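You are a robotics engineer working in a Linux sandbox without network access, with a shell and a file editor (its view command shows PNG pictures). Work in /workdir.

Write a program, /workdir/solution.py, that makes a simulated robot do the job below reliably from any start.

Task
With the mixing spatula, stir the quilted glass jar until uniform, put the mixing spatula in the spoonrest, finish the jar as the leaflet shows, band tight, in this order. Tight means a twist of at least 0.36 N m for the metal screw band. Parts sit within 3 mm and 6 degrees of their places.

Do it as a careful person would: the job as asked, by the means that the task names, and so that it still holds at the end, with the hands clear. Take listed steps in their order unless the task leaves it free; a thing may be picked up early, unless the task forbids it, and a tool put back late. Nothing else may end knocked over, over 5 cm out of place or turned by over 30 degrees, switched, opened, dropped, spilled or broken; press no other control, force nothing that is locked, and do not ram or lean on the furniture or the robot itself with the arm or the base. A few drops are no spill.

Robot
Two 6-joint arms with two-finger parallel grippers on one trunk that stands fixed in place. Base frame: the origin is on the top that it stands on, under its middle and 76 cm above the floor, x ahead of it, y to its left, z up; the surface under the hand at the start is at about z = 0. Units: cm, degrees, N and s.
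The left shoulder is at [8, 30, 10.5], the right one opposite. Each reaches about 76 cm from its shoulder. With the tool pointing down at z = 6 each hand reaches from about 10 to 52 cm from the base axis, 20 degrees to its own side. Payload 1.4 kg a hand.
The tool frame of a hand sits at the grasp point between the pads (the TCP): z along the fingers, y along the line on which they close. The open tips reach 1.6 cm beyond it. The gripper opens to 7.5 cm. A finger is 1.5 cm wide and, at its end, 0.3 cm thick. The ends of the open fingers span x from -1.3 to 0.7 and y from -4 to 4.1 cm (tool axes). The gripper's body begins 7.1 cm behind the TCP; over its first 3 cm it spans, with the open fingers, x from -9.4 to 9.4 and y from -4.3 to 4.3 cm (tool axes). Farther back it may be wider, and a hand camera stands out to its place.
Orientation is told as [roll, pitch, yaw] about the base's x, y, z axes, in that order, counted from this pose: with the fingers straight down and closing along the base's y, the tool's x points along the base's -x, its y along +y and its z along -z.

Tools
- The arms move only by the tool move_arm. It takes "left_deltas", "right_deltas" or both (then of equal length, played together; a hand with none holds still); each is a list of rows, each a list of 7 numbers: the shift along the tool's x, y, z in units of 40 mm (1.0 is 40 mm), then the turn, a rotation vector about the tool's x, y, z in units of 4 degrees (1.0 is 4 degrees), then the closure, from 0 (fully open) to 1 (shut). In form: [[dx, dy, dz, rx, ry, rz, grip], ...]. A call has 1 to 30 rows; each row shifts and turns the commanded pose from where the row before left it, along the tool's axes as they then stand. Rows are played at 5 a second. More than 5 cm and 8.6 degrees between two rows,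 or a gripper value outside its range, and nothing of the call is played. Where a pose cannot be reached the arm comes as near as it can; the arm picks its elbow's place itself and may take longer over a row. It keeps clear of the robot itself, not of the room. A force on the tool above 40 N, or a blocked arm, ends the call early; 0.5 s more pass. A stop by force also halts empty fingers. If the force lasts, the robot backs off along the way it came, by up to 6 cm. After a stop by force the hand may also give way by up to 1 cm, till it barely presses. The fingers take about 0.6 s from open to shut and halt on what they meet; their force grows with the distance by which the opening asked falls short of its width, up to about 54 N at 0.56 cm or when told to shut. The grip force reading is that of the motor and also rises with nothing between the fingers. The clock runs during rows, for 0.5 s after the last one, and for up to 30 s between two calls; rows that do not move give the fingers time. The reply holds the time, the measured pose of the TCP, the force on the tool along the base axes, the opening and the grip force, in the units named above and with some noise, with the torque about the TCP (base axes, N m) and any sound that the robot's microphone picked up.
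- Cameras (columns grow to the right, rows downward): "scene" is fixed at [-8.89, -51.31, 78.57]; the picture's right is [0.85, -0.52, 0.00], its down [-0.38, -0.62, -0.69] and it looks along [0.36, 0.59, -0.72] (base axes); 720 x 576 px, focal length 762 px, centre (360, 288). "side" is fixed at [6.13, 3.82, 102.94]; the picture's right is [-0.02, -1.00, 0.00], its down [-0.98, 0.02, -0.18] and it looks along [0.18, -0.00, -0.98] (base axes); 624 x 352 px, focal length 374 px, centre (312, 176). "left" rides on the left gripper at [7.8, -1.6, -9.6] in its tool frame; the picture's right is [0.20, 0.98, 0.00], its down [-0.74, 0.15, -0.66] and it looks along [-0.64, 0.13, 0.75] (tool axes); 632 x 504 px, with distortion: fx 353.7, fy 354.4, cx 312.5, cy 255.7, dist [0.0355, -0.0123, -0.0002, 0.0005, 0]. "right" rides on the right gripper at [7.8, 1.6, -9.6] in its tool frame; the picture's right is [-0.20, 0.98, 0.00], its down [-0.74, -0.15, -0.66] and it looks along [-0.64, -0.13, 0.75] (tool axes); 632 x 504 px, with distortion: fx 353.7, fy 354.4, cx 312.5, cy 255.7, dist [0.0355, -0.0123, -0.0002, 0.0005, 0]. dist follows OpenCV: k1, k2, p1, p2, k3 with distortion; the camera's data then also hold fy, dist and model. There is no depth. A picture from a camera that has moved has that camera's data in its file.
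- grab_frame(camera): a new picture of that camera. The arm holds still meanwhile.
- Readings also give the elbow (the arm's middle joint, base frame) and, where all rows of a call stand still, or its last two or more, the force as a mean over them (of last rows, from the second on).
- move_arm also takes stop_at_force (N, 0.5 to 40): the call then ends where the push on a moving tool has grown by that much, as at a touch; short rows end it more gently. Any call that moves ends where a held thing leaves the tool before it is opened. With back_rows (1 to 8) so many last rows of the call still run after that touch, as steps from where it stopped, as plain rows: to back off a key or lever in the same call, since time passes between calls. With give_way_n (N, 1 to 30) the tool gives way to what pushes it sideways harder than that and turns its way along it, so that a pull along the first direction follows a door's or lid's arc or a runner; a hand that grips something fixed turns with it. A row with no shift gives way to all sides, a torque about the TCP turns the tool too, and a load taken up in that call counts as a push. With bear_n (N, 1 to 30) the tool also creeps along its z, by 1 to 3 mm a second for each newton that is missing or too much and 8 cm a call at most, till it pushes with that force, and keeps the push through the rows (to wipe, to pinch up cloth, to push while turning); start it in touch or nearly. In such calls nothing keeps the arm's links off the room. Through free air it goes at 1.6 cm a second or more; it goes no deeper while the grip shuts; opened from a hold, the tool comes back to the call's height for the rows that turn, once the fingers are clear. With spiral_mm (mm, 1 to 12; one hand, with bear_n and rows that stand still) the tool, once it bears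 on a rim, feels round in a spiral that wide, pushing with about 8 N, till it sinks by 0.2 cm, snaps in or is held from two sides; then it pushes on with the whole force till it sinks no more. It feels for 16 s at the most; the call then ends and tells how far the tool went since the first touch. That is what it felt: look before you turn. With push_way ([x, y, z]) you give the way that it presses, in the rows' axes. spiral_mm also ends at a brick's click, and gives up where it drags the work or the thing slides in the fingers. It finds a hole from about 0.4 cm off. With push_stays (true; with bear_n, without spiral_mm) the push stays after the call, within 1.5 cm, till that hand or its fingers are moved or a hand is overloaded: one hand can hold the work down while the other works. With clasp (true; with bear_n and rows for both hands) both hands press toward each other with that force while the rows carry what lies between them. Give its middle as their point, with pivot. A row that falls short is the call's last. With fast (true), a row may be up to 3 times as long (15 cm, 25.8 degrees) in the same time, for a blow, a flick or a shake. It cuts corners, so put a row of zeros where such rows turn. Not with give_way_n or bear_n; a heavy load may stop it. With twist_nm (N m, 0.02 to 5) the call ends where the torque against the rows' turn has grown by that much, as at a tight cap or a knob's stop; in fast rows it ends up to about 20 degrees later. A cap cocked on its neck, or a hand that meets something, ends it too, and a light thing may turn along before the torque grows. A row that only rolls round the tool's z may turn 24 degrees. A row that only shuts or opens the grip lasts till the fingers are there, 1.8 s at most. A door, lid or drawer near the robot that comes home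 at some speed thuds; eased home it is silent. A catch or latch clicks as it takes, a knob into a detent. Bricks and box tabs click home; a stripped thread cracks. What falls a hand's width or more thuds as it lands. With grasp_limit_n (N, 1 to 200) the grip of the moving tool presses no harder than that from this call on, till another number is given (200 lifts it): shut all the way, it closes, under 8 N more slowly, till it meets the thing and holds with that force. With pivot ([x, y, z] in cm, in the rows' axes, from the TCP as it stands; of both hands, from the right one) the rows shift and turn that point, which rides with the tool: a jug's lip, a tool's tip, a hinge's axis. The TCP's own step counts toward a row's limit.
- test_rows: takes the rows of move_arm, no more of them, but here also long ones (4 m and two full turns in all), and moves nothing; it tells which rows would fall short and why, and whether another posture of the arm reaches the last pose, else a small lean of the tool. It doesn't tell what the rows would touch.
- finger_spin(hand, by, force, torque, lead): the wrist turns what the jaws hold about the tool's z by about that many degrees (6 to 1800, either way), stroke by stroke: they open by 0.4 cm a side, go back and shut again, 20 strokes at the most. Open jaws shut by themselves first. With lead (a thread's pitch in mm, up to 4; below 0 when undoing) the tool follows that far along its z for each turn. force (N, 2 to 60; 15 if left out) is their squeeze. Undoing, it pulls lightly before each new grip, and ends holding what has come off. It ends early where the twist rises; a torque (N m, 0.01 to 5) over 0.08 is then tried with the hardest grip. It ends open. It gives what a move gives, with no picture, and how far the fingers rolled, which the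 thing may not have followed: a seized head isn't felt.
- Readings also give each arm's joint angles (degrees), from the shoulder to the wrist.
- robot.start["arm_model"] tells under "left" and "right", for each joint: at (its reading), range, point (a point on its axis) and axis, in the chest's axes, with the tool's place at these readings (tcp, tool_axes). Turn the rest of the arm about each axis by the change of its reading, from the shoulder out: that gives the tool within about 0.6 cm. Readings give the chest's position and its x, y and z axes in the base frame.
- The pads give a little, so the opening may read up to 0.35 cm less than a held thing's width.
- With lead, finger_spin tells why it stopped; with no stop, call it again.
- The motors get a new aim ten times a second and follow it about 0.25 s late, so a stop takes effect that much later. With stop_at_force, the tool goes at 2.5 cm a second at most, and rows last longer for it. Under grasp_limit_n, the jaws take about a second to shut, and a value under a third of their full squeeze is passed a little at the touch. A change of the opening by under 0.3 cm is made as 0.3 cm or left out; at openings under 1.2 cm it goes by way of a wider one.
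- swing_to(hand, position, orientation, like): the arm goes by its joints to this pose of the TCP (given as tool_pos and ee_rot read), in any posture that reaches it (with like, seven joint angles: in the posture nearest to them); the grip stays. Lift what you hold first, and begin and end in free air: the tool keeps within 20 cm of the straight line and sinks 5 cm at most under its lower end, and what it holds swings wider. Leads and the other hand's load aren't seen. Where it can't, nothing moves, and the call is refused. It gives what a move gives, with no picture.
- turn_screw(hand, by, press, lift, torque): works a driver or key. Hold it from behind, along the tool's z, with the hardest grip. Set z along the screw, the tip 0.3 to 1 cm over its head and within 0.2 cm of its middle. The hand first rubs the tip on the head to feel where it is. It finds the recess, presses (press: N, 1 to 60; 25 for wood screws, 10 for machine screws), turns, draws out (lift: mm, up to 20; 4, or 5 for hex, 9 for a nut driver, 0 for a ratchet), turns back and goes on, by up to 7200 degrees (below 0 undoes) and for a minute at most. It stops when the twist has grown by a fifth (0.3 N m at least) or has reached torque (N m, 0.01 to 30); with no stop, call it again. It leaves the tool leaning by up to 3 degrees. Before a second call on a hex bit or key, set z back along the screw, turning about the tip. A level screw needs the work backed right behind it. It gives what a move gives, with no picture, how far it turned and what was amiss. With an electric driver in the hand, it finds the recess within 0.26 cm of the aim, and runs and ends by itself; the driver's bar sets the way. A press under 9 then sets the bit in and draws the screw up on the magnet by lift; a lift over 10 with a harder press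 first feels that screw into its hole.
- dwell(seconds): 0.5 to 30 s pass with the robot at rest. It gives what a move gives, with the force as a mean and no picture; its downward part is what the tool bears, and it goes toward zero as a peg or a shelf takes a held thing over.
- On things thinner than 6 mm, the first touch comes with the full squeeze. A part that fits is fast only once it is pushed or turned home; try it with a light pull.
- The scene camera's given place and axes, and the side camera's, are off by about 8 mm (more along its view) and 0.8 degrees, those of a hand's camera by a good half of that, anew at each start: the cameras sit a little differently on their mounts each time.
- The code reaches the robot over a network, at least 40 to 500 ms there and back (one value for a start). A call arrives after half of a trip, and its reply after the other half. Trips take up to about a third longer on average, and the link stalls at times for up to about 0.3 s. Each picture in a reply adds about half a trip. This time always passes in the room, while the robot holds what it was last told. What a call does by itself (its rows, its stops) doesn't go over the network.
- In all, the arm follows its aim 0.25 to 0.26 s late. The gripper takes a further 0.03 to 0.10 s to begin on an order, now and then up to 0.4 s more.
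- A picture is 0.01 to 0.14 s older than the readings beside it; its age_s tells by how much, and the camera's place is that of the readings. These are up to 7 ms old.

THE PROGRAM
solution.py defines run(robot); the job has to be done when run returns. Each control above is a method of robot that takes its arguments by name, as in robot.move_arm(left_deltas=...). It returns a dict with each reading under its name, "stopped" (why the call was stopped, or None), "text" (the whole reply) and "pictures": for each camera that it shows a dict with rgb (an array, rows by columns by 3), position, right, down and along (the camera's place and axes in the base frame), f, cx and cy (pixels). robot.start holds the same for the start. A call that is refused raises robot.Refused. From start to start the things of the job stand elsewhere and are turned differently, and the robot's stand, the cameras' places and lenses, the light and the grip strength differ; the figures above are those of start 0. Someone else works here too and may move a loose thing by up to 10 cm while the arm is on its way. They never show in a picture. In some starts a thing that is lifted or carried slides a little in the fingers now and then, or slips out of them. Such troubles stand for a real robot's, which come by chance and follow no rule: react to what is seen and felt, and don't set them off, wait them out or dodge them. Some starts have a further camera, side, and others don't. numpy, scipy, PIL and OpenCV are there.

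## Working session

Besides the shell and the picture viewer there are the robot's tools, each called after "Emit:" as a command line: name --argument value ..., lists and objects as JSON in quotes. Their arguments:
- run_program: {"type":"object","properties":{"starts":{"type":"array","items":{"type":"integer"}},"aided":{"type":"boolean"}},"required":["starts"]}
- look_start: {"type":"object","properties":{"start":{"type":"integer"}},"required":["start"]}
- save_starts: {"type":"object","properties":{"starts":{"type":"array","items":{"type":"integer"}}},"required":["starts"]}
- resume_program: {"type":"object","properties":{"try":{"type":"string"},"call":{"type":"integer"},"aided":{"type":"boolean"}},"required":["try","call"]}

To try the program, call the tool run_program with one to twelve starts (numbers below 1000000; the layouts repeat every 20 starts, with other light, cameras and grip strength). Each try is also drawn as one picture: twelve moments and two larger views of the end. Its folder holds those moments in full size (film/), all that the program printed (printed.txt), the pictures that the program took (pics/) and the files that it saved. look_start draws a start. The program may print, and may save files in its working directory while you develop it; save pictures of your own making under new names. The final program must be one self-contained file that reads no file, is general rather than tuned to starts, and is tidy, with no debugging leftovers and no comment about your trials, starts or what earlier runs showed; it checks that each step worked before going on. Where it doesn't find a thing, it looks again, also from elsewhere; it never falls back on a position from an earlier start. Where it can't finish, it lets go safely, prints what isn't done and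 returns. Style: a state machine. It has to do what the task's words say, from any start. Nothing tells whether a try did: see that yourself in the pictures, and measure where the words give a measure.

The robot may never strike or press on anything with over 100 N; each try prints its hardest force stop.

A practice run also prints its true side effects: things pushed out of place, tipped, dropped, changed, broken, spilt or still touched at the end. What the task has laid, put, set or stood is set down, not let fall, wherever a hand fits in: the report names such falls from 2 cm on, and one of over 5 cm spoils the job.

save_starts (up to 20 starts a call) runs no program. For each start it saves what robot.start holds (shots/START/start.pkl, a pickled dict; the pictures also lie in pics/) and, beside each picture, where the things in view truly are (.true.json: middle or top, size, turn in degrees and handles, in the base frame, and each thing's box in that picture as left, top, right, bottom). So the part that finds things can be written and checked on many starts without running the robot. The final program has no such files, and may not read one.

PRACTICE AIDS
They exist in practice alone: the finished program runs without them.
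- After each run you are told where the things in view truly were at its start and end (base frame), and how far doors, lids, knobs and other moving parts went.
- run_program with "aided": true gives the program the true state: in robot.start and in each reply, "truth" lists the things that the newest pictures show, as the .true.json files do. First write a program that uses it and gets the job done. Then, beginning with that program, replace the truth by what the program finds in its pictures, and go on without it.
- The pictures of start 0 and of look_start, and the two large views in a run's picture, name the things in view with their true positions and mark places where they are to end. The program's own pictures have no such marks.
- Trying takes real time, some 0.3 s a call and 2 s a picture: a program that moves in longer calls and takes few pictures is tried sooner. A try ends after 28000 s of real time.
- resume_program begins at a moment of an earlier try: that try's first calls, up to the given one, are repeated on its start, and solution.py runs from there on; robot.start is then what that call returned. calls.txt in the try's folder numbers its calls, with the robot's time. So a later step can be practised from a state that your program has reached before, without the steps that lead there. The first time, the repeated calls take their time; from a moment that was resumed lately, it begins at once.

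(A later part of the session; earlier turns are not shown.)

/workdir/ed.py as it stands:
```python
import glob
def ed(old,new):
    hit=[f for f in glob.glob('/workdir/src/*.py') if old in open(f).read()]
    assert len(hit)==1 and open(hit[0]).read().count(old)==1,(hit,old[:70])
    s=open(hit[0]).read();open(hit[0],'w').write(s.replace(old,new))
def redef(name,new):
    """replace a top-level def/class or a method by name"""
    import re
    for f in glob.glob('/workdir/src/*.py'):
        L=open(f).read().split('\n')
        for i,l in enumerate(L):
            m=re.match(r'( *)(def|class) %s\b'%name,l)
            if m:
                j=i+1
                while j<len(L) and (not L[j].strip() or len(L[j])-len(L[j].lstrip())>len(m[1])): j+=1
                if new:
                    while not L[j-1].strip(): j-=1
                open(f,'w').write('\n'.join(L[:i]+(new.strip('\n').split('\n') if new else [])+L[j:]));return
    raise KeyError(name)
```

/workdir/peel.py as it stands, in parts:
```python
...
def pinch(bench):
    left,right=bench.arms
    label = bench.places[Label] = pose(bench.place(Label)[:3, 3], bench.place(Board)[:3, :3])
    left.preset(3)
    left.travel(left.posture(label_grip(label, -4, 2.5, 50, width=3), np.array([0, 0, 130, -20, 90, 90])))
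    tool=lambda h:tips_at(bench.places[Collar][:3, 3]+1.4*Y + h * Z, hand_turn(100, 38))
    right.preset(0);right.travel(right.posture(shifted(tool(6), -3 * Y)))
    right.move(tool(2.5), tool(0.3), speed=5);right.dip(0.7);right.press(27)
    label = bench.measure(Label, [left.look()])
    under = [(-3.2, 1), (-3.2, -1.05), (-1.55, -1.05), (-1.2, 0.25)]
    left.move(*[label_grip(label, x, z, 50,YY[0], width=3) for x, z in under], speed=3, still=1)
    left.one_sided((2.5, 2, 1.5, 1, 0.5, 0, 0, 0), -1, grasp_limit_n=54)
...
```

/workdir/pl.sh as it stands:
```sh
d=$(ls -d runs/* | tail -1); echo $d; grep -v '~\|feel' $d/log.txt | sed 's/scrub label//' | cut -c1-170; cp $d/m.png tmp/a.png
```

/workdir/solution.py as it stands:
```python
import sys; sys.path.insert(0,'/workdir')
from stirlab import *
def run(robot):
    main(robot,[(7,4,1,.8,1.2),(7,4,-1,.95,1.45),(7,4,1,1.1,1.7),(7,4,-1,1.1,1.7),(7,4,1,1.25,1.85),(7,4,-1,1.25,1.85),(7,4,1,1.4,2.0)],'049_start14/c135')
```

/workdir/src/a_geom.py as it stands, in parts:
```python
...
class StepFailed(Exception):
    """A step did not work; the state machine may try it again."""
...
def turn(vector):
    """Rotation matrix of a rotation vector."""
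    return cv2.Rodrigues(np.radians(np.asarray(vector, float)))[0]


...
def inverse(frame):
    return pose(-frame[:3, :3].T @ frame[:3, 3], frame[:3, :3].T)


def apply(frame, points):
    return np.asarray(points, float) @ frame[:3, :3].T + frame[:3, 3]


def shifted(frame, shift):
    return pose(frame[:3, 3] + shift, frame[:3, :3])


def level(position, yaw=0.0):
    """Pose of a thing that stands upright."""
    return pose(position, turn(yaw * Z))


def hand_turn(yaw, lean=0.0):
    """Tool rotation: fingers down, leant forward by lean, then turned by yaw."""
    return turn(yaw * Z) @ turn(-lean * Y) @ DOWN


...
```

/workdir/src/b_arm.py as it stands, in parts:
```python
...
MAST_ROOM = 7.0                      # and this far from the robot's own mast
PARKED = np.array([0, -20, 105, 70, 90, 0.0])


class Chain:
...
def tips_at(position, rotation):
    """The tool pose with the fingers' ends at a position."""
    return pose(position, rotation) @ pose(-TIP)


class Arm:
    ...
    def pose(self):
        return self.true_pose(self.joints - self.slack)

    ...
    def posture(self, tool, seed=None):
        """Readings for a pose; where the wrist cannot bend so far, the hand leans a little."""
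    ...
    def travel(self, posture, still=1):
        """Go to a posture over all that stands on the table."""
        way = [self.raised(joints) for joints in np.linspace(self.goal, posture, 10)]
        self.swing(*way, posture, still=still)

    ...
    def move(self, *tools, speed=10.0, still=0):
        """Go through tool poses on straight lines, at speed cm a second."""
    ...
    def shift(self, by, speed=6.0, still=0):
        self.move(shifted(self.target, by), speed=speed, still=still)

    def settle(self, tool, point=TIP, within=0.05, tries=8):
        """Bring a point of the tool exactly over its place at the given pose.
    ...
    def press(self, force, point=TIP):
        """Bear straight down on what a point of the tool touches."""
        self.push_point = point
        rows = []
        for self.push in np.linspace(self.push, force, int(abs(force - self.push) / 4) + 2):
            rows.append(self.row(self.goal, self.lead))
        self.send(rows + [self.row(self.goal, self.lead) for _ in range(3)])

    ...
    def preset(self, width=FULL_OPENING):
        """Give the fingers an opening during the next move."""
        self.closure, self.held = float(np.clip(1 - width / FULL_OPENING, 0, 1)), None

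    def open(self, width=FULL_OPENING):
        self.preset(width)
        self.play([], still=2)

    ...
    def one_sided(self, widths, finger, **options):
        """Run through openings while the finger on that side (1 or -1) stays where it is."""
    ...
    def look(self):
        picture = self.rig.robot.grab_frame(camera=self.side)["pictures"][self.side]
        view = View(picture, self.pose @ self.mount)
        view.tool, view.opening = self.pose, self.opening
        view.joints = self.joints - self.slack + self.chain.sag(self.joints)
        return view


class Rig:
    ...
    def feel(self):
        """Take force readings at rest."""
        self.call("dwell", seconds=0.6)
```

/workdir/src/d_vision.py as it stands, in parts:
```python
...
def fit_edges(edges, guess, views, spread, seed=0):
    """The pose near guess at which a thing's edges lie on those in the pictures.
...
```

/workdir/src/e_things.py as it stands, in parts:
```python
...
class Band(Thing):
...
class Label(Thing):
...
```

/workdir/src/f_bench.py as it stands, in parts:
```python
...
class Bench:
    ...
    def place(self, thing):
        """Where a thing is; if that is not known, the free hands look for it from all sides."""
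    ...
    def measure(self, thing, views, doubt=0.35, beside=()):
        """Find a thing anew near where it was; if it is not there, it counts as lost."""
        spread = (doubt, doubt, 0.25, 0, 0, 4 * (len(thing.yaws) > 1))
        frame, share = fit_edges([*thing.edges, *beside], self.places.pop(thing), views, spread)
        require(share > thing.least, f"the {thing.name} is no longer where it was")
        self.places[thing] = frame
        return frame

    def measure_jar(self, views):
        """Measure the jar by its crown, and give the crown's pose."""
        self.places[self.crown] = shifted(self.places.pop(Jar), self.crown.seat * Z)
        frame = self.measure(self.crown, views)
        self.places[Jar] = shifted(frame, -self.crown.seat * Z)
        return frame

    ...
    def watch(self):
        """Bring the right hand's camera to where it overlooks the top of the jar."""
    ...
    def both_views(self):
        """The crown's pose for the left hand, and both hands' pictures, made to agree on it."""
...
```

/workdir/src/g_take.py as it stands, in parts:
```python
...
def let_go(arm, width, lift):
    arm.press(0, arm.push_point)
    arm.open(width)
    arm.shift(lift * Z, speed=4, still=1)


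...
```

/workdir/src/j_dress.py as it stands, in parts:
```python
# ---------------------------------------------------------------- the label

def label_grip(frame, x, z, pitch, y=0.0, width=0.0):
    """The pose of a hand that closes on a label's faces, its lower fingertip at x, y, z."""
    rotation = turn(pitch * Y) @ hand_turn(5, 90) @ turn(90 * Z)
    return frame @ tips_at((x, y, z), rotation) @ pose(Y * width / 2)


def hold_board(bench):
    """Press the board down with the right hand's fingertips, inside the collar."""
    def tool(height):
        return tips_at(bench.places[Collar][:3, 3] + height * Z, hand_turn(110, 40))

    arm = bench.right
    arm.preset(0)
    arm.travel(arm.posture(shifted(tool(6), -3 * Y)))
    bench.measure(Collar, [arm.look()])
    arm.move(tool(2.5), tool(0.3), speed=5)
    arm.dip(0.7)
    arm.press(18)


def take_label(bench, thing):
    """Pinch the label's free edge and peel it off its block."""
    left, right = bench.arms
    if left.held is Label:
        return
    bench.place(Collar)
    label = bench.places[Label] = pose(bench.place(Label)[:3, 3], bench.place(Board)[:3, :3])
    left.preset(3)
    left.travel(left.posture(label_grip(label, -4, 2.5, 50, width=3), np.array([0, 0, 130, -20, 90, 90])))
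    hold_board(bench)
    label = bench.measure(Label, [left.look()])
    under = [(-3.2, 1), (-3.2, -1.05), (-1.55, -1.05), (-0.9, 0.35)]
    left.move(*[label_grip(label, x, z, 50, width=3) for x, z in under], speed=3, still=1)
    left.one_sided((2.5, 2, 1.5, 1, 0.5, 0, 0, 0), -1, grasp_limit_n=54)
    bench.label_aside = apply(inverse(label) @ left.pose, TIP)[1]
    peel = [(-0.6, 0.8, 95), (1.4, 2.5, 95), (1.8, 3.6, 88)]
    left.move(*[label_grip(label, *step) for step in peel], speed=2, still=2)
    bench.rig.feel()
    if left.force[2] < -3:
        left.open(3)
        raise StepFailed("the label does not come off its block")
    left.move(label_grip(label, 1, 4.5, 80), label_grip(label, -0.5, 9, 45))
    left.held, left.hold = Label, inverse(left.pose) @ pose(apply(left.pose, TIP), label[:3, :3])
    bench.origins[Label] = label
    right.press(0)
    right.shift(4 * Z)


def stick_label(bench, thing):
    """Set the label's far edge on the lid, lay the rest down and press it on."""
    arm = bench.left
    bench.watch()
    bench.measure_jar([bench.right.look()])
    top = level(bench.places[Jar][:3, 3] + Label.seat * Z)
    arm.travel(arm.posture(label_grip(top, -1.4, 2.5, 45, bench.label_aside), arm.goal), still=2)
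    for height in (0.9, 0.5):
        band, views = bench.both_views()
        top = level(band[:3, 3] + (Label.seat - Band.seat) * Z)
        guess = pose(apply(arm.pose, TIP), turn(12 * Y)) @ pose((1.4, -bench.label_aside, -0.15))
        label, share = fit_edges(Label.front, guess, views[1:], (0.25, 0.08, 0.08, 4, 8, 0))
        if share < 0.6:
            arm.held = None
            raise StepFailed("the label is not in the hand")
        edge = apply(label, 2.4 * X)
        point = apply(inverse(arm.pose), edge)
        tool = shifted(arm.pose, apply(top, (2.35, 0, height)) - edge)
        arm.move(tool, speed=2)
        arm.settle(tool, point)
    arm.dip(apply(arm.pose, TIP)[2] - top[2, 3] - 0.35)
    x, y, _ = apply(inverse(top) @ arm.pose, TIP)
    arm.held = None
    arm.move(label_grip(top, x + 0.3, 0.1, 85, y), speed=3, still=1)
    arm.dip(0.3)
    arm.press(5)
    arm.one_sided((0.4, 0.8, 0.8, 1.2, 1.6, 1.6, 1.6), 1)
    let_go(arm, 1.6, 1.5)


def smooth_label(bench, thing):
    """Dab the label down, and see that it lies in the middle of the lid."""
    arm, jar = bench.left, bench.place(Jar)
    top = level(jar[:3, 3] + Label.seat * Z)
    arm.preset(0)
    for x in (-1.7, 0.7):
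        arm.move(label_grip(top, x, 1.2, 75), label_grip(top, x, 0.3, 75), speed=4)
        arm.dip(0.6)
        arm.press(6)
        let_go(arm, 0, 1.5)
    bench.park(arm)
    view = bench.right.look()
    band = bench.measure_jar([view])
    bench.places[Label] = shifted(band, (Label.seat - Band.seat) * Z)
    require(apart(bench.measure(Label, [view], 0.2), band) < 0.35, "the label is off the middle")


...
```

View /workdir/start0/pics/000_scene.png

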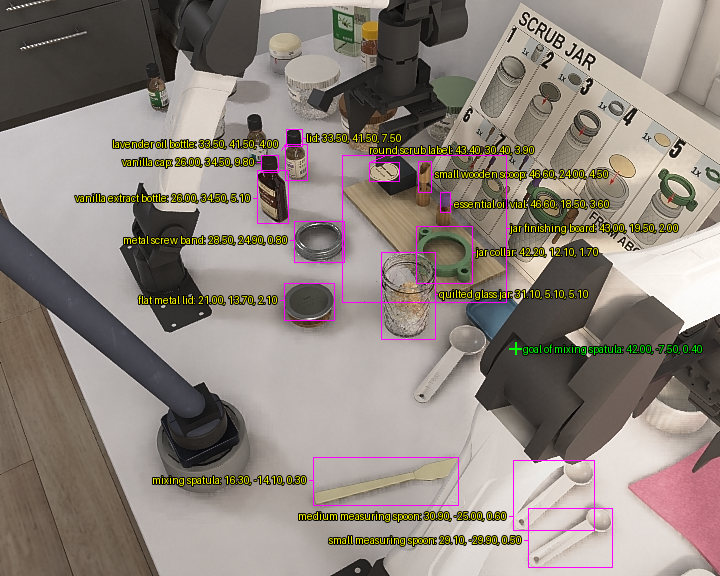

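```bash
cd /workdir && grep -v '^#\|find' runs/049_start14/log.txt | cut -c1-140 | head -120; ls runs/049_start14
```

```text
== survey the table call 0 t 0 01:39:57
== take the spatula call 62 t 95.1 01:42:49
   fit 21 spatula  ['r67'] [ 14.   -15.12   0.37] y23 t0 q0.72 d0.26 T [14.2, -15.1, 0.3] 
   fit 22 spatula  ['r69'] [ 14.13 -15.08   0.22] y23 t0 q0.69 d0.19 T [14.2, -15.1, 0.3] 
   land 74 [ 0.   -0.05  0.25]
   shut 75 0.95 [ 0.4 -0.2  1.9]
   land 82 [0.08 0.11 0.19]
      ~ 84 spatula [ 23.1 -16.2   0.3] y19 t0
   fit 23 spatula  ['r86'] [ 22.82 -15.98   0.32] y19 t0 q0.65 d0.31 T [23.1, -16.2, 0.3] 
   fit 24 spatula  ['r89'] [ 22.98 -16.18   0.2 ] y19 t0 q0.73 d0.28 T [23.1, -16.2, 0.3] 
   fit 25 spatula  ['r91'] [ 23.05 -16.19   0.18] y19 t0 q0.70 d0.07 T [23.1, -16.2, 0.3] 
   land 93 [0.15 0.16 0.58]
      ~ 94 spatula [ 23.2 -16.    0.6] y19 t1
   shut 94 1.26 [ 0.2  0.4 -0.2]
== stir call 95 t 176.2 01:44:17
!! stir 97 the spatula slipped out of the hand
      ~ 98 spatula [ 20.4 -16.5   0.3] y18 t0
== take the spatula call 102 t 183.7 01:44:25
   fit 29 spatula  ['r123'] [ 20.3  -16.58   0.27] y19 t0 q0.74 d0.31 T [20.4, -16.5, 0.3] 
   fit 30 spatula  ['r125'] [ 20.43 -16.6    0.05] y20 t0 q0.72 d0.26 T [20.4, -16.5, 0.3] 
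   land 133 [0.14 0.4  0.42]
      ~ 134 spatula [ 20.7 -17.1   0.3] y17 t1
   shut 134 1.26 [-0.1 -0.9 -0. ]
== stir call 135 t 245.6 01:45:34
   fit 31 jar  ['l139', 'l141'] [30.47  5.44  0.07] y0 t0 q0.63 d0.37 T [31.1, 5.1, 5.1] 
   tint 141 0.28
   fit 32 spatula _held ['l139', 'l141'] [30.34  5.44 20.72] y-175 t91 q0.84 d0.45 T [30.7, 4.9, 20.6] 90
   fit 33 jar  ['l139', 'l143'] [30.47  5.45  0.08] y0 t0 q0.64 d0.01 T [31.1, 5.1, 5.1] 
      ~ 146 jar [31.3  4.2  5.1] y-85 t0
   fit 34 jar  ['l150', 'l152'] [30.72  4.47  0.11] y0 t0 q0.65 d1.01 T [31.3, 4.2, 5.1] 
   tint 152 0.1
   fit 35 spatula _held ['l150', 'l152'] [30.66  5.31 20.6 ] y-71 t87 q0.83 d0.38 T [31.0, 4.8, 20.5] 87
== lay the spatula in the spoonrest call 153 t 292.0 01:48:10
   fit 36 spoonrest  ['r158'] [41.68 -6.56 -0.24] y91 t0 q0.81 d0.53 T [42.0, -7.5, 0.4] 
   fit 37 spatula _held ['r158'] [41.6  -7.08  6.46] y91 t1 q0.75 d0.15 T [41.7, -7.4, 6.8] 1
   land 162 [-0.05 -0.02  0.3 ]
      ~ 164 spatula [41.8 -6.9  0.7] y90 t0
   fit 38 spatula  ['r166'] [41.42 -6.65  1.18] y91 t0 q0.68 d0.82 T [41.8, -6.9, 0.7] 
== take the lid call 167 t 319.8 01:48:58
   fit 39 lid  ['l170'] [19.49 19.54  2.15] y10 t0 q0.88 d0.20 T [20.1, 19.4, 2.1] 
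   fit 40 lid  ['l172'] [19.47 19.58  2.18] y10 t0 q0.93 d0.05 T [20.1, 19.4, 2.1] 
   land 174 [-0.13  0.06 -0.05]
   shut 175 6.64 [-0.4  0.4  1. ]
== lay the lid on call 176 t 334.0 01:49:16
   fit 41 lid _held ['l179'] [33.87 11.   13.26] y-1 t1 q0.89 d0.09 T [34.3, 10.6, 13.3] 1
   fit 42 jar  ['l179'] [30.81  4.45 -0.2 ] y0 t0 q0.77 d0.32 T [31.3, 4.2, 5.1] 
   land 183 [-0.08  0.04  0.  ]
      ~ 185 lid [31.   4.1 10.2] y-102 t0
   fit 43 lid  ['l187'] [30.67  4.51 10.21] y-1 t0 q0.78 d0.18 T [31.0, 4.1, 10.2] 
== centre the lid call 188 t 354.0 01:49:56
   fit 44 lid  ['l190'] [30.69  4.5  10.22] y0 t0 q0.76 d0.17 T [31.0, 4.1, 10.2] 
   land 196 [-0.09  0.06 -0.1 ]
   shut 197 6.69 [-0.6 -0.2  0.1]
   fit 45 lid  ['l202'] [30.65  4.52 10.17] y0 t0 q0.69 d0.06 T [31.0, 4.3, 10.2] 
   land 204 [ 0.01  0.02 -0.01]
      ~ 205 lid [31.2  4.3 10.3] y-101 t1
   shut 205 6.69 [0.8 0.2 1.4]
      ~ 207 lid [30.8  4.3 10.2] y-101 t0
== take the band call 209 t 388.7 01:50:42
   fit 46 band  ['l212'] [27.69 25.14 -0.12] y-40 t0 q0.67 d0.03 T [28.5, 24.9, 0.8] 
   fit 47 band  ['l214'] [27.72 25.08 -0.06] y-40 t0 q0.62 d0.09 T [28.5, 24.9, 0.8] 
   land 216 [-0.12 -0.04  0.01]
   shut 218 7.2 [ 0.3 -0.4  0.3]
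== start the band call 219 t 404.1 01:51:03
   fit 48 band _held ['l221'] [30.02 11.51 12.92] y39 t1 q0.75 d0.09 T [30.5, 11.2, 13.8] 1
   fit 49 lid  ['l221'] [30.27  4.68 10.36] y0 t0 q0.77 d0.46 T [30.8, 4.3, 10.2] 
   hook 225 0.38
      ~ 227 jar [31.5  0.7  5.4] y134 t10
      ~ 227 lid [31.3  1.6 10.5] y116 t10
      ~ 227 large measuring spoon [31.7 -4.7  0.9] y16 t0
      ~ 228 jar [31.2  1.6  5.6] y132 t19
      ~ 228 lid [30.4  3.3 10.5] y139 t19
      ~ 229 jar [31.9 -0.1  5.1] y131 t0
      ~ 229 lid [26.1  5.5  3.2] y-146 t63
      ~ 229 band [24.2  6.5  1.2] y180 t174
      ~ 230 lid [23.1  5.3  0.3] y-162 t0
      ~ 230 band [23.2  5.4  0.8] y-178 t180
== tighten the band call 231 t 432.4 01:52:23
   fit 50 band  ['r234'] [30.82  5.24  8.97] y0 t0 q0.24 d0.78 T [23.2, 5.4, 0.8] 180
!! tighten the band 234 the band is no longer where it was
== tighten the band call 239 t 449.3 01:52:39
   fit 52 band  ['r259'] [31.59 -0.11  8.19] y0 t0 q0.56 d0.84 T [23.2, 5.4, 0.8] 180
      ~ 262 jar [31.6 -0.2  5.1] y131 t0
   shut 262 6.08 [ 1.5 -0.4 -0.2]
   fit 53 band  ['l263'] [31.25 -0.02  8.07] y0 t0 q0.65 d0.37 T [23.2, 5.4, 0.8] 180
   shut 266 6.55 [-1.4  1.4  0.1]
!! tighten the band 266 the left hand missed the band
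== tighten the band call 273 t 515.6 01:54:04
   fit 54 band  ['r276'] [31.35 -0.15  8.  ] y0 t0 q0.59 d0.18 T [23.2, 5.4, 0.8] 180
   shut 279 6.1 [ 1.2 -0.4  0.1]
   fit 55 band  ['l280'] [31.11  0.11  8.05] y0 t0 q0.59 d0.36 T [23.2, 5.4, 0.8] 180
   shut 283 6.52 [-1.4  1.4  0.3]
!! tighten the band 283 the left hand missed the band
== tighten the band call 290 t 541.3 01:54:43
   fit 56 band  ['r293'] [30.92  0.53  7.61] y0 t0 q0.60 d0.63 T [23.2, 5.4, 0.8] 180
      ~ 295 spatula [41.7 -6.1  0.7] y90 t0
   shut 296 6.13 [ 0.8 -0.3 -0. ]
   fit 57 band  ['l297'] [30.8   0.41  8.09] y0 t0 q0.57 d0.51 T [23.2, 5.4, 0.8] 180
   shut 300 6.52 [-1.4  1.5  0.6]
!! tighten the band 300 the left hand missed the band
end call 309 t 577.5 01:55:39 support [np.int64(2608), np.int64(1840)]
c0.pkl
c102.pkl
c135.pkl
c153.pkl
c167.pkl
c176.pkl
c188.pkl
c209.pkl
c219.pkl
c231.pkl
c239.pkl
c273.pkl
c290.pkl
c62.pkl
c95.pkl
calls.txt
film
film.png
fits.pkl
log.txt
pics
printed.txt
solution.py
```

```bash
cd /workdir && grep -v '^#\|find' runs/049_start5/log.txt | cut -c1-130 | sed -n '38,150p' | grep -v '~ ... band'
```

```text
   fit 38 lid  ['l149'] [29.86  5.55 10.13] y-1 t0 q0.73 d0.13 T [30.8, 5.1, 10.2] 
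== centre the lid call 150 t 319.1 01:49:11
   fit 39 lid  ['l152'] [29.9   5.57 10.2 ] y0 t0 q0.74 d0.16 T [30.8, 5.1, 10.2] 
   land 156 [-0.05  0.08 -0.11]
   shut 157 6.65 [-0.5  0.2  1. ]
   fit 40 lid  ['l162'] [29.87  5.29 10.24] y0 t0 q0.65 d0.28 T [30.8, 5.2, 10.2] 
   land 165 [-0.04 -0.04  0.04]
   shut 166 6.65 [-0.   0.8  0.2]
      ~ 168 lid [31.1  5.2 10.2] y-78 t0
== take the band call 170 t 357.0 01:50:19
   fit 41 band  ['l173'] [26.71 24.96 -0.37] y-120 t0 q0.67 d0.46 T [28.5, 24.9, 0.8] 
   fit 42 band  ['l175'] [26.66 24.98 -0.01] y-120 t0 q0.71 d0.36 T [28.5, 24.9, 0.8] 
   land 178 [ 0.51 -0.33  1.  ]
!! take the band 178 the fingers did not get down beside the band
== take the band call 182 t 376.8 01:50:44
   fit 43 band  ['l185'] [26.72 25.01 -0.32] y-130 t0 q0.67 d0.32 T [28.5, 24.9, 0.8] 
   fit 44 band  ['l187'] [26.67 25.05 -0.02] y-130 t0 q0.71 d0.30 T [28.5, 24.9, 0.8] 
   land 192 [-0.24  0.07 -0.21]
   shut 194 7.2 [-0.5 -0.2  0.1]
== start the band call 195 t 399.2 01:51:12
   fit 45 band _held ['l199'] [29.3  12.45 12.65] y39 t2 q0.72 d0.26 T [30.7, 12.0, 13.8] 
   fit 46 lid  ['l199'] [29.78  5.5  10.31] y0 t0 q0.83 d0.24 T [31.1, 5.2, 10.2] 
   hook 203 0.71
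      ~ 204 lid [30.9  5.1 10.3] y-82 t1
      ~ 205 jar [30.4  6.2  5.1] y-145 t2
      ~ 205 lid [30.5  6.  10.3] y-136 t2
      ~ 208 lid [30.2  6.3 10.2] y-133 t0
== tighten the band call 209 t 437.6 01:52:44
   fit 47 band  ['r212'] [30.14  5.54  9.1 ] y0 t0 q0.48 d0.41 T [30.3, 6.3, 10.2] 
      ~ 215 jar [29.2  8.3  5.1] y170 t0
      ~ 215 lid [29.3  8.3 10.2] y-171 t0
   shut 215 0.0 [ 1.4  0.4 -0.3]
!! tighten the band 215 the right hand missed the jar
== tighten the band call 220 t 462.8 01:53:24
   fit 48 band  ['r223'] [29.49  6.67  9.04] y0 t0 q0.33 d1.30 T [29.2, 8.3, 10.2] 
!! tighten the band 223 the band is no longer where it was
== tighten the band call 228 t 476.8 01:53:45
   fit 50 band  ['r248'] [28.2   8.77  9.52] y0 t0 q0.72 d0.55 T [29.2, 8.3, 10.2] 
   shut 251 6.15 [ 1.7  0.4 -0.1]
   fit 51 band  ['l252'] [28.72  8.59  9.21] y0 t0 q0.65 d0.63 T [29.2, 8.3, 10.2] 
   shut 255 7.17 [-1.8  1.1  0.1]
      ~ 257 jar [29.   8.5  5.1] y169 t1
      ~ 257 lid [29.   8.5 10.2] y-172 t1
      ~ 260 lid [29.2  8.7 10.3] y-172 t1
   twist_band 262 0.07
   shut 265 7.22 [-0.9  0.6 -0.1]
      ~ 267 lid [28.9  8.7 10.3] y-172 t1
      ~ 270 lid [29.2  8.7 10.3] y-173 t1
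   twist_band 272 0.1
      ~ 275 lid [29.1  8.4 10.2] y-172 t0
   shut 275 7.15 [-0.7  0.4 -0.1]
      ~ 277 lid [28.9  8.6 10.2] y-172 t0
   twist_band 282 0.1
      ~ 285 lid [29.1  8.4 10.2] y-172 t0
   shut 285 7.17 [-1.4  0.8  0.2]
      ~ 287 lid [28.9  8.6 10.2] y-172 t0
      ~ 290 jar [29.2  8.7  5.1] y167 t1
      ~ 290 lid [29.3  8.7 10.3] y-173 t1
      ~ 292 jar [29.5  8.8  5.1] y167 t1
      ~ 293 lid [29.6  8.8 10.3] y-174 t1
      ~ 295 lid [29.3  8.7 10.2] y-172 t0
   twist_band 295 0.54
   shut 298 7.22 [-0.7  0.4 -0. ]
      ~ 299 lid [29.6  9.  10.3] y-176 t2
      ~ 300 lid [29.3  8.8 10.3] y-175 t1
   twist_band 301 0.8
      ~ 303 lid [29.4  8.5 10.2] y-175 t0
== take the label call 305 t 636.0 02:01:27
      ~ 308 collar [42.1 15.1  1.7] y-90 t0
   fit 52 collar  ['r309'] [40.98 12.95  0.88] y-1 t0 q0.20 d0.36 T [42.1, 15.1, 1.7] 
!! take the label 309 the collar is no longer where it was
== take the label call 313 t 659.0 02:02:00
   fit 56 collar  ['r334'] [40.72 15.75  1.08] y2 t0 q0.54 d0.28 T [42.1, 15.1, 1.7] 
   fit 57 label  ['l338'] [41.26 31.03  3.89] y1 t0 q0.83 d0.21 T [43.4, 30.4, 3.9] 
      ~ 339 label [43.4 30.4  4.2] y-90 t0
   one_sided 340 0.03
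      ~ 341 label [45.4 30.2  5.9] y-90 t56
   feel 342 (array([ 1.32, -0.02,  0.21]), array([-0.04, -0.28, 18.72]))
      ~ 343 label [44.  30.2 12.8] y-93 t14
```

```bash
cd /workdir
ls runs | tail -5; cut -c1-220 runs/053_start14/log.txt | grep -v '~'; cp runs/053_start14/m.png tmp/a.png
```

```text
051_start0
052_start0
052_start13
052_start14
053_start14
== stir call 135 t 0 03:09:44
   fit 0 jar  ['l139', 'l141'] [30.35  5.57  0.12] y0 t0 q0.63 d0.49 T [31.1, 5.1, 5.1] 
   fit 1 spatula _held ['l139', 'l141'] [29.93  5.56 20.49] y-147 t90 q0.76 d0.75 T [30.6, 4.9, 20.5] 91
over 268.3 tip [ 0.09 -0.08 11.32] tilt [ 0.25 -0.24] [31.0, 4.9, 20.2] t90 | jar [31.1, 5.1, 5.1] y-90.0 t0 [-1.3  0.2 -0.5] 03:10:23
in 271.8 tip [ 0.19 -0.04  1.43] tilt [ 0.64 -0.05] [31.2, 4.8, 10.3] t90 | jar [31.1, 5.1, 5.1] y-90.0 t0 [-0.2 -0.8  0.6] 03:10:47
[28.43 23.62 95.34 54.47 25.83 96.65] [[-0.73  0.96 -1.35]
 [ 1.28  1.41 -1.98]
 [ 0.   -1.9   0.49]]
(7, 4, 1, 0.8, 1.2) 278.2 tip [0.28 0.   1.31] tilt [ 0.5  -0.21] [31.2, 5.0, 10.1] t91 | jar [31.1, 5.0, 5.1] y-90.0 t0 [ 2.9  0.1 -0.3] 03:12:04
(7, 4, -1, 0.95, 1.45) 284.9 tip [ 0.05 -0.1   1.3 ] tilt [ 0.35 -0.25] [31.0, 5.1, 10.2] t93 | jar [30.8, 5.7, 5.1] y-84.0 t0 [1.  0.1 0.3] 03:13:22
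(7, 4, 1, 1.1, 1.7) 291.6 tip [ 0.27 -0.17  1.04] tilt [ 0.47 -0.57] [31.1, 5.4, 9.9] t96 | jar [30.7, 5.9, 5.1] y-90.0 t0 [1.9 1.4 0. ] 03:14:39
(7, 4, -1, 1.1, 1.7) 298.3 tip [ 0.19 -0.16  1.15] tilt [ 0.32 -0.49] [31.0, 5.4, 10.1] t97 | jar [30.6, 6.2, 5.1] y-80.0 t0 [-1.2 -1.3  0.1] 03:16:02
(7, 4, 1, 1.25, 1.85) 305.0 tip [ 0.16 -0.14  1.07] tilt [ 0.25 -0.53] [30.8, 5.7, 10.0] t99 | jar [30.7, 6.1, 5.1] y-90.0 t0 [ 0.9  0.5 -0.6] 03:17:27
(7, 4, -1, 1.25, 1.85) 311.8 tip [0.16 0.02 1.16] tilt [ 0.45 -0.31] [30.9, 5.7, 10.1] t98 | jar [30.6, 6.4, 5.1] y-74.0 t0 [-3.5 -0.7 -0.2] 03:18:54
(7, 4, 1, 1.4, 2.0) 318.5 tip [ 0.19 -0.01  1.05] tilt [ 0.11 -0.54] [30.8, 6.0, 10.0] t100 | jar [30.5, 6.5, 5.1] y-89.0 t0 [ 2.4  1.7 -0.1] 03:20:16
end call 159 t 318.5 03:20:18 support [np.int64(2608), np.int64(1840)]
```

View /workdir/tmp/a.png

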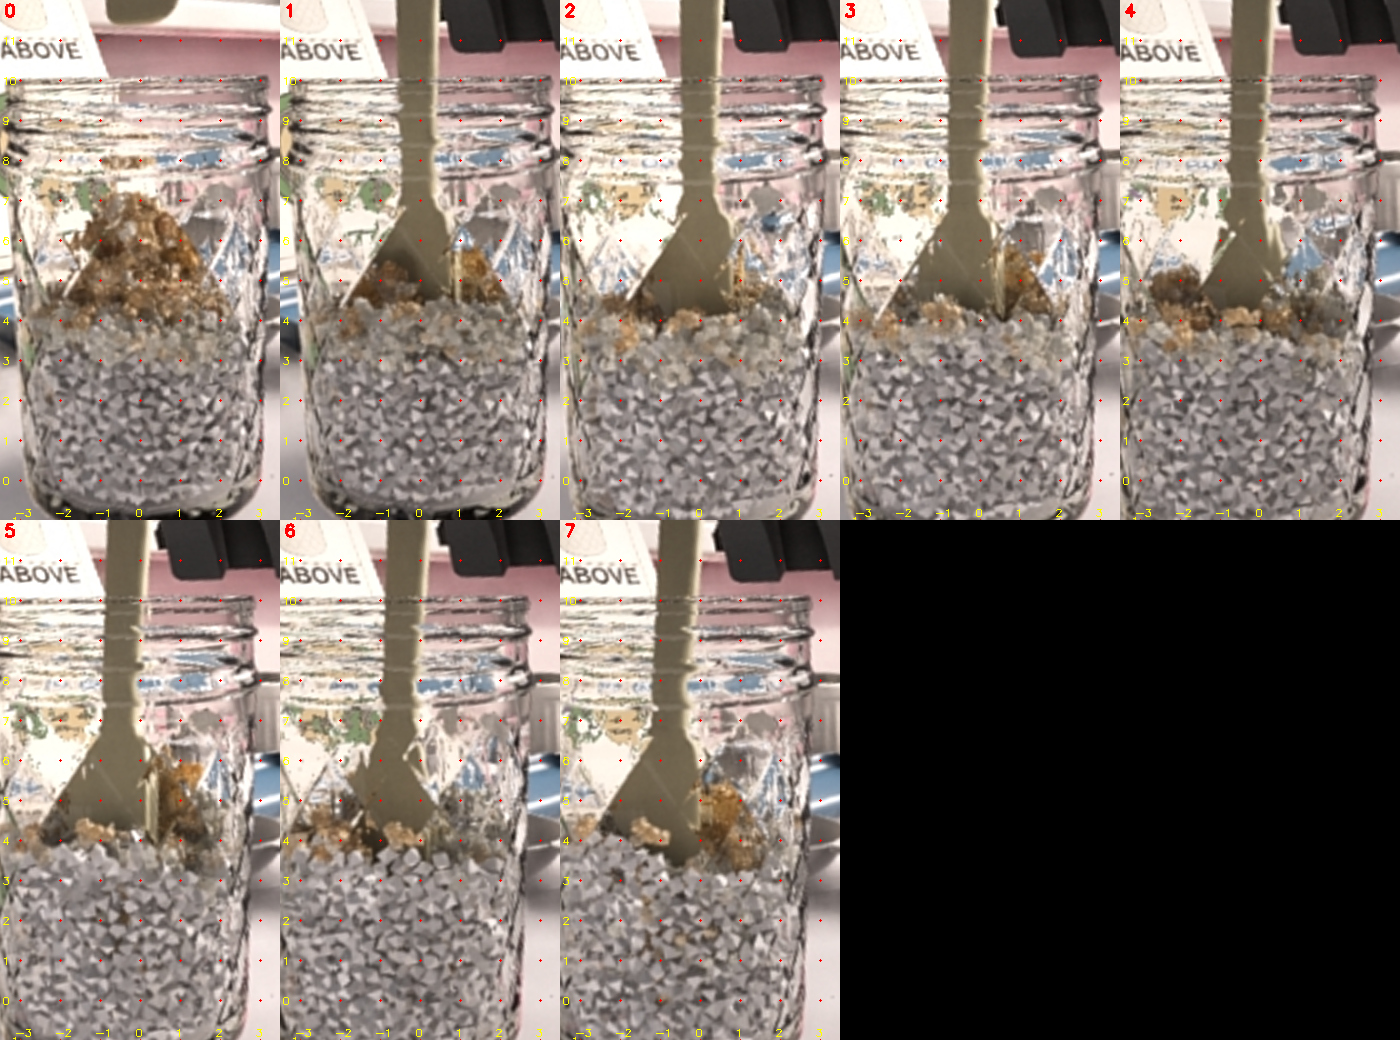

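```bash
cd /workdir
cat runs/052_start0/solution.py; for s in 0 13 14; do grep "tip\|one_sided\|fit" runs/052_start$s/log.txt | sed 's/scrub label//' | cut -c1-190; echo; done; grep -v '^#\|find' runs/049_start5/log.txt | cut -c1-130 | sed -n '/stick the label/,/take the collar/p'
```

```text
import sys; sys.path.insert(0,'/workdir')
from peel import *
def run(robot):
    main(robot,[(-1.1,.4,50),(-1.1,.8,50),(-1.1,1.1,50),(-1.1,1.4,50),(-1.1,1.7,50),(-1.1,1.7,50,-6,0),(-1.1,1.7,50,-12,0),(-1.1,1.9,50,-20,0),(-1.1,2.3,50,-20,0),(-1.1,2.6,50)])
   fit 21 label  ['l68'] [43.29 30.86  3.59] y0 t0 q0.80 d0.27 T [43.4, 30.4, 3.9] 
   one_sided 70 0.01
(-1.1, 0.4, 50) tip [-1.06 -0.72  0.41] F [ 1.34  0.5  -2.28] M [ 0.09 -0.04  0.  ] Fr [ 0.  1. 26.]  [43.4, 30.4, 4.3] y-90.0 t0
(-1.1, 0.8, 50) tip [-1.16 -0.75  0.45] F [ 2.97  0.08 -4.28] M [ 0.09 -0.04  0.04] Fr [ 0.  1. 26.]  [43.3, 30.4, 4.3] y-90.0 t0
(-1.1, 1.1, 50) tip [-1.21 -0.76  0.48] F [ 3.02  0.01 -4.97] M [ 0.12 -0.05  0.07] Fr [ 0.  1. 26.]  [43.3, 30.4, 4.3] y-90.0 t0
(-1.1, 1.4, 50) tip [-1.31 -0.76  0.47] F [ 3.75 -0.07 -5.57] M [ 0.1  -0.03  0.14] Fr [ 0.  1. 26.]  [43.1, 30.4, 4.3] y-89.0 t0
(-1.1, 1.7, 50) tip [-1.48 -0.76  0.46] F [ 3.94 -0.04 -6.01] M [ 0.08 -0.04  0.16] Fr [ 0.  0. 26.]  [43.0, 30.4, 4.3] y-89.0 t0
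(-1.1, 1.7, 50, -6, 0) tip [-1.29 -0.76  1.46] F [-0.37 -0.33 -0.44] M [ 0.04 -0.01 -0.01] Fr [ 1.  1. 26.]  [43.1, 30.3, 5.3] y-88.0 t22
(-1.1, 1.7, 50, -12, 0) tip [-1.39 -0.8   1.4 ] F [ 0.62 -0.19 -0.56] M [ 0.03 -0.01 -0.01] Fr [ 0.  1. 26.]  [43.0, 30.3, 5.2] y-88.0 t22
(-1.1, 1.9, 50, -20, 0) tip [-1.24 -0.7   1.81] F [ 0.37 -0.4  -0.59] M [ 0.03 -0.01 -0.04] Fr [ 0.  1. 26.]  [43.1, 30.3, 5.5] y-88.0 t27
(-1.1, 2.3, 50, -20, 0) tip [-1.27 -0.72  2.07] F [ 0.21 -0.3  -1.13] M [ 0.01 -0.02  0.05] Fr [ 0.  1. 26.]  [43.1, 30.3, 5.7] y-88.0 t28
(-1.1, 2.6, 50) tip [-1.13 -0.75  2.36] F [-0.79  0.3  -0.2 ] M [-0.04  0.   -0.04] Fr [ 0.  1. 26.]  [43.3, 30.4, 6.2] y-88.0 t23

   fit 21 label  ['l68'] [44.23 28.94  3.54] y-2 t0 q0.86 d0.09 T [43.4, 30.4, 3.9] 
   one_sided 70 0.0
(-1.1, 0.4, 50) tip [-1.24 -0.67  0.41] F [-0.05  0.15 -0.68] M [-0.03 -0.02  0.01] Fr [-1. -0. 25.]  [43.4, 30.4, 4.2] y-90.0 t13
(-1.1, 0.8, 50) tip [-1.36 -0.63  0.66] F [-0.17  0.14 -0.74] M [ 0.    0.   -0.01] Fr [-1.  0. 25.]  [43.2, 30.4, 4.5] y-90.0 t12
(-1.1, 1.1, 50) tip [-1.16 -0.68  1.06] F [-0.05  0.12 -1.34] M [ 0.01 -0.03  0.  ] Fr [-0. -0. 25.]  [43.5, 30.4, 4.8] y-90.0 t10
(-1.1, 1.4, 50) tip [-1.23 -0.67  1.33] F [ 0.29  0.38 -1.12] M [-0.01 -0.02  0.04] Fr [-1.  0. 25.]  [43.4, 30.4, 5.1] y-90.0 t10
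(-1.1, 1.7, 50) tip [-1.26 -0.67  1.6 ] F [-0.12  0.37 -1.04] M [-0.01 -0.02  0.01] Fr [-1. -0. 25.]  [43.4, 30.4, 5.4] y-90.0 t10
(-1.1, 1.7, 50, -6, 0) tip [-1.19 -0.77  1.78] F [ 1.02 -0.63  0.16] M [ 0.05 -0.03  0.01] Fr [-1.  0. 25.]  [43.5, 30.1, 5.6] y-90.0 t12
(-1.1, 1.7, 50, -12, 0) tip [-1.11 -0.9   1.8 ] F [ 1.31 -0.47  0.02] M [0.03 0.   0.04] Fr [-1.  0. 25.]  [43.5, 30.1, 5.6] y-90.0 t16
(-1.1, 1.9, 50, -20, 0) tip [-1.08 -0.74  1.99] F [ 0.82 -0.54 -0.09] M [ 0.03 -0.02  0.01] Fr [-0. -0. 25.]  [43.6, 30.1, 5.6] y-91.0 t22
(-1.1, 2.3, 50, -20, 0) tip [-1.35 -0.75  2.13] F [ 0.14 -0.32 -0.99] M [ 0.03 -0.03  0.02] Fr [-1. -0. 25.]  [43.3, 30.2, 5.7] y-90.0 t22
(-1.1, 2.6, 50) tip [-1.32 -0.73  2.23] F [-0.96  0.54 -0.18] M [-0.02 -0.02  0.02] Fr [-1.  0. 25.]  [43.3, 30.3, 6.0] y-90.0 t8

   fit 21 label  ['l68'] [42.49 31.    3.67] y1 t0 q0.87 d0.13 T [43.4, 30.4, 3.9] 
   one_sided 70 0.03
(-1.1, 0.4, 50) tip [-1.03 -0.85  0.37] F [ 1.26 -0.24 -2.69] M [ 0.01 -0.04 -0.03] Fr [-0. -0. 26.]  [43.4, 30.4, 4.3] y-90.0 t0
(-1.1, 0.8, 50) tip [-1.1  -0.84  0.43] F [ 3.06 -0.12 -4.37] M [0.05 0.   0.07] Fr [-0. -0. 26.]  [43.4, 30.4, 4.3] y-90.0 t0
(-1.1, 1.1, 50) tip [-1.18 -0.82  0.45] F [ 3.91 -0.29 -5.68] M [0.04 0.01 0.11] Fr [-1. -0. 26.]  [43.3, 30.4, 4.3] y-90.0 t0
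(-1.1, 1.4, 50) tip [-1.33 -0.8   0.49] F [ 4.09 -0.52 -5.86] M [ 0.04 -0.03  0.14] Fr [-1. -0. 26.]  [43.1, 30.5, 4.3] y-89.0 t0
(-1.1, 1.7, 50) tip [-1.5  -0.78  0.46] F [ 4.03 -0.17 -6.05] M [ 0.03 -0.03  0.23] Fr [-1. -0. 26.]  [42.9, 30.5, 4.3] y-89.0 t0
(-1.1, 1.7, 50, -6, 0) tip [-1.51 -0.8   1.36] F [ 0.2  -0.16 -0.77] M [0.02 0.   0.  ] Fr [-0. -0. 26.]  [42.8, 30.5, 5.3] y-87.0 t28
(-1.1, 1.7, 50, -12, 0) tip [-1.48 -0.72  1.37] F [ 0.25 -0.11 -0.57] M [0.02 0.01 0.  ] Fr [-0.  0. 26.]  [42.9, 30.6, 5.2] y-87.0 t28
(-1.1, 1.9, 50, -20, 0) tip [-1.22 -0.65  1.86] F [ 0.17 -0.39 -0.66] M [0.03 0.02 0.  ] Fr [-0.  0. 26.]  [43.1, 30.5, 5.6] y-87.0 t31
(-1.1, 2.3, 50, -20, 0) tip [-1.18 -0.67  2.17] F [ 0.21 -0.32 -0.72] M [ 0.02 -0.01 -0.01] Fr [-1.  0. 26.]  [43.2, 30.5, 5.9] y-87.0 t31
(-1.1, 2.6, 50) tip [-1.27 -0.89  2.34] F [-0.98  0.54 -0.62] M [-0.05  0.04  0.  ] Fr [-1. -0. 26.]  [43.0, 30.4, 6.4] y-87.0 t29

== stick the label on call 345 t 747.5 02:05:09
   fit 58 band  ['r349'] [28.4   9.02  8.96] y0 t0 q0.80 d0.59 T [29.4, 8.6, 9.7] 
   fit 59 band  ['r352'] [28.32  9.18  8.87] y0 t0 q0.75 d0.20 T [29.4, 8.6, 9.7] 
   fit 60 band  ['l351'] [28.56  8.78  8.8 ] y0 t0 q0.69 d0.48 T [29.4, 8.6, 9.7] 
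   fit 61 label abel ['r352'] [28.55  8.83 11.8 ] y-0 t19 q0.74 d0.64 T [29.4, 8.7, 12.2] 16
   fit 62 band  ['r357'] [28.32  9.14  8.88] y0 t0 q0.74 d0.44 T [29.4, 8.6, 9.7] 
   fit 63 band  ['l356'] [28.61  8.84  8.78] y0 t0 q0.67 d0.43 T [29.4, 8.6, 9.7] 
   fit 64 label abel ['r357'] [28.64  8.8  11.8 ] y-0 t19 q0.74 d0.63 T [29.4, 8.6, 12.2] 16
      ~ 359 band [29.5  8.5  9.7] y4 t1
      ~ 360 spatula [41.9 -7.7  0.7] y89 t0
      ~ 360 jar [29.5  8.5  5.1] y168 t0
      ~ 360 lid [29.6  8.6 10.2] y-171 t0
      ~ 360 label [29.5  8.5 10.8] y-91 t0
      ~ 363 lid [29.5  8.6 10.2] y-167 t0
      ~ 363 label [29.4  8.5 10.6] y-87 t0
   one_sided 363 1.57
== smooth the label call 367 t 790.7 02:07:36
   fit 65 band  ['r381'] [28.38  9.14  8.82] y0 t0 q0.80 d0.38 T [29.5, 8.5, 9.7] 
   fit 66 label  ['r381'] [28.42  9.05 10.44] y0 t0 q0.80 d0.24 T [29.5, 8.6, 10.4] 
== take the collar call 382 t 817.8 02:09:02
```

```bash
cd /workdir && cp -r src tmp/src_049 && cat > tmp/e1.py <<'E'
import sys; sys.path.insert(0,'/workdir')
from ed import *
redef('label_grip','''
def label_grip(frame, tip, pitch, roll=0.0, width=0.0):
    """The pose of a hand that closes on a label's faces, its lower fingertip at tip."""
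    rotation = turn(roll * X) @ turn(pitch * Y) @ hand_turn(5, 90) @ turn(90 * Z)
    return frame @ tips_at(tip, rotation) @ pose(Y * width / 2)
''')
redef('hold_board','''
def hold_board(bench):
    """Press the board down with the right hand's fingertips, inside the collar."""
    arm = bench.right
    tool = tips_at(bench.places[Collar][:3, 3] + (0, 1.4, 2.2), hand_turn(100, 38))
    arm.preset(0)
    arm.travel(arm.posture(shifted(tool, (0, -3, 4))))
    arm.move(tool, speed=5)
    arm.dip(2.7)
    arm.press(27)


def peel(bench, label):
    """Lift the pinched edge and rock it till the glue lets go; tells whether it did."""
    arm = bench.left
    for height, roll in ((1.1, -12), (1.4, 6), (1.7, -16), (1.7, 8), (1.9, -24)):
        arm.move(label_grip(label, (height / 3 - 1.2, PINCH, height), 50, roll), speed=2, still=1)
        bench.rig.feel()
        if arm.force[2] > -2.5:
            return True
    return False
''')
ed('''# ---------------------------------------------------------------- the label

''','''# ---------------------------------------------------------------- the label

PINCH = -0.8                         # a label peels more easily from one side of its middle


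''')
redef('take_label','''
def take_label(bench, thing):
    """Pinch the label's free edge and peel it off its block."""
    left, right = bench.arms
    if left.held is Label:
        return
    bench.place(Collar)
    label = bench.places[Label] = pose(bench.place(Label)[:3, 3], bench.place(Board)[:3, :3])
    left.preset(3)
    left.travel(left.posture(label_grip(label, (-4, 0, 2.5), 50, width=3), SIDEWAYS))
    hold_board(bench)
    label = bench.measure(Label, [left.look()])
    under = [(-3.2, 1), (-3.2, -1.05), (-1.55, -1.05), (-1.2, 0.25)]
    left.move(*[label_grip(label, (x, PINCH, z), 50, width=3) for x, z in under], speed=3, still=1)
    left.one_sided((2.5, 2, 1.5, 1, 0.5, 0, 0, 0), -1, grasp_limit_n=54)
    aside = apply(inverse(label) @ left.pose, TIP)[1]
    if not peel(bench, label):
        left.move(label_grip(label, (-1.2, PINCH, 0.4), 50), speed=2)
        left.open(1.5)
        left.move(label_grip(label, (-3.5, PINCH, -0.5), 50, width=1.5), speed=3)
        raise StepFailed("the label does not come off its block")
    left.move(label_grip(label, (-1, PINCH, 3), 50), label_grip(label, (-1, PINCH, 9), 42))
    hanging = pose(apply(left.pose, TIP), label[:3, :3] @ turn(12 * Y)) @ pose((1.3, -aside, -0.2))
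    left.held, left.hold, bench.origins[Label] = Label, inverse(left.pose) @ hanging, label
    right.press(0)
    right.shift(4 * Z)
''')
ed('''PARKED = np.array([0, -20, 105, 70, 90, 0.0])
''','''PARKED = np.array([0, -20, 105, 70, 90, 0.0])
SIDEWAYS = np.array([0, 0, 130, -20, 90, 90.0])             # one finger above the other
''')
redef('stick_label','''
def stick_label(bench, thing):
    """Set the label's far edge on the lid, lay the rest down and press it on."""
    arm = bench.left
    bench.watch()
    bench.measure_jar([bench.right.look()])
    top = level(bench.places[Jar][:3, 3] + Label.seat * Z)
    arm.travel(arm.posture(label_grip(top, (-1.3, PINCH, 3), 42), arm.goal), still=2)
    for height in (0.9, 0.5):
        band, views = bench.both_views()
        top = level(band[:3, 3] + (Label.seat - Band.seat) * Z)
        label, share = fit_edges(Label.front, arm.pose @ arm.hold, views[1:], (0.25, 0.08, 0.1, 4, 9, 0))
        if share < Label.least:
            arm.held = None
            raise StepFailed("the label is not in the hand")
        edge = inverse(arm.pose) @ label @ pose(2.4 * X)
        tool = top @ pose((2.35, 0, height), turn(10 * Y)) @ inverse(edge)
        arm.move(tool, speed=2)
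        arm.settle(tool, edge[:3, 3])
    arm.dip(apply(arm.pose, TIP)[2] - top[2, 3] - 0.35)
    x, y, _ = apply(inverse(top) @ arm.pose, TIP)
    arm.held = None
    arm.move(label_grip(top, (x + 0.3, y, 0.1), 85), speed=3, still=1)
    arm.dip(0.3)
    arm.press(9)
    arm.one_sided((0.4, 0.8, 0.8, 1.2, 1.6, 1.6, 1.6), 1)
    let_go(arm, 1.6, 1.5)
''')
ed("label_grip(top, x, 1.2, 75), label_grip(top, x, 0.3, 75)","label_grip(top, (x, 0, 1.2), 75), label_grip(top, (x, 0, 0.3), 75)")
E
python tmp/e1.py; grep -n "label_aside" src/*.py
```

```text
(no output)
```

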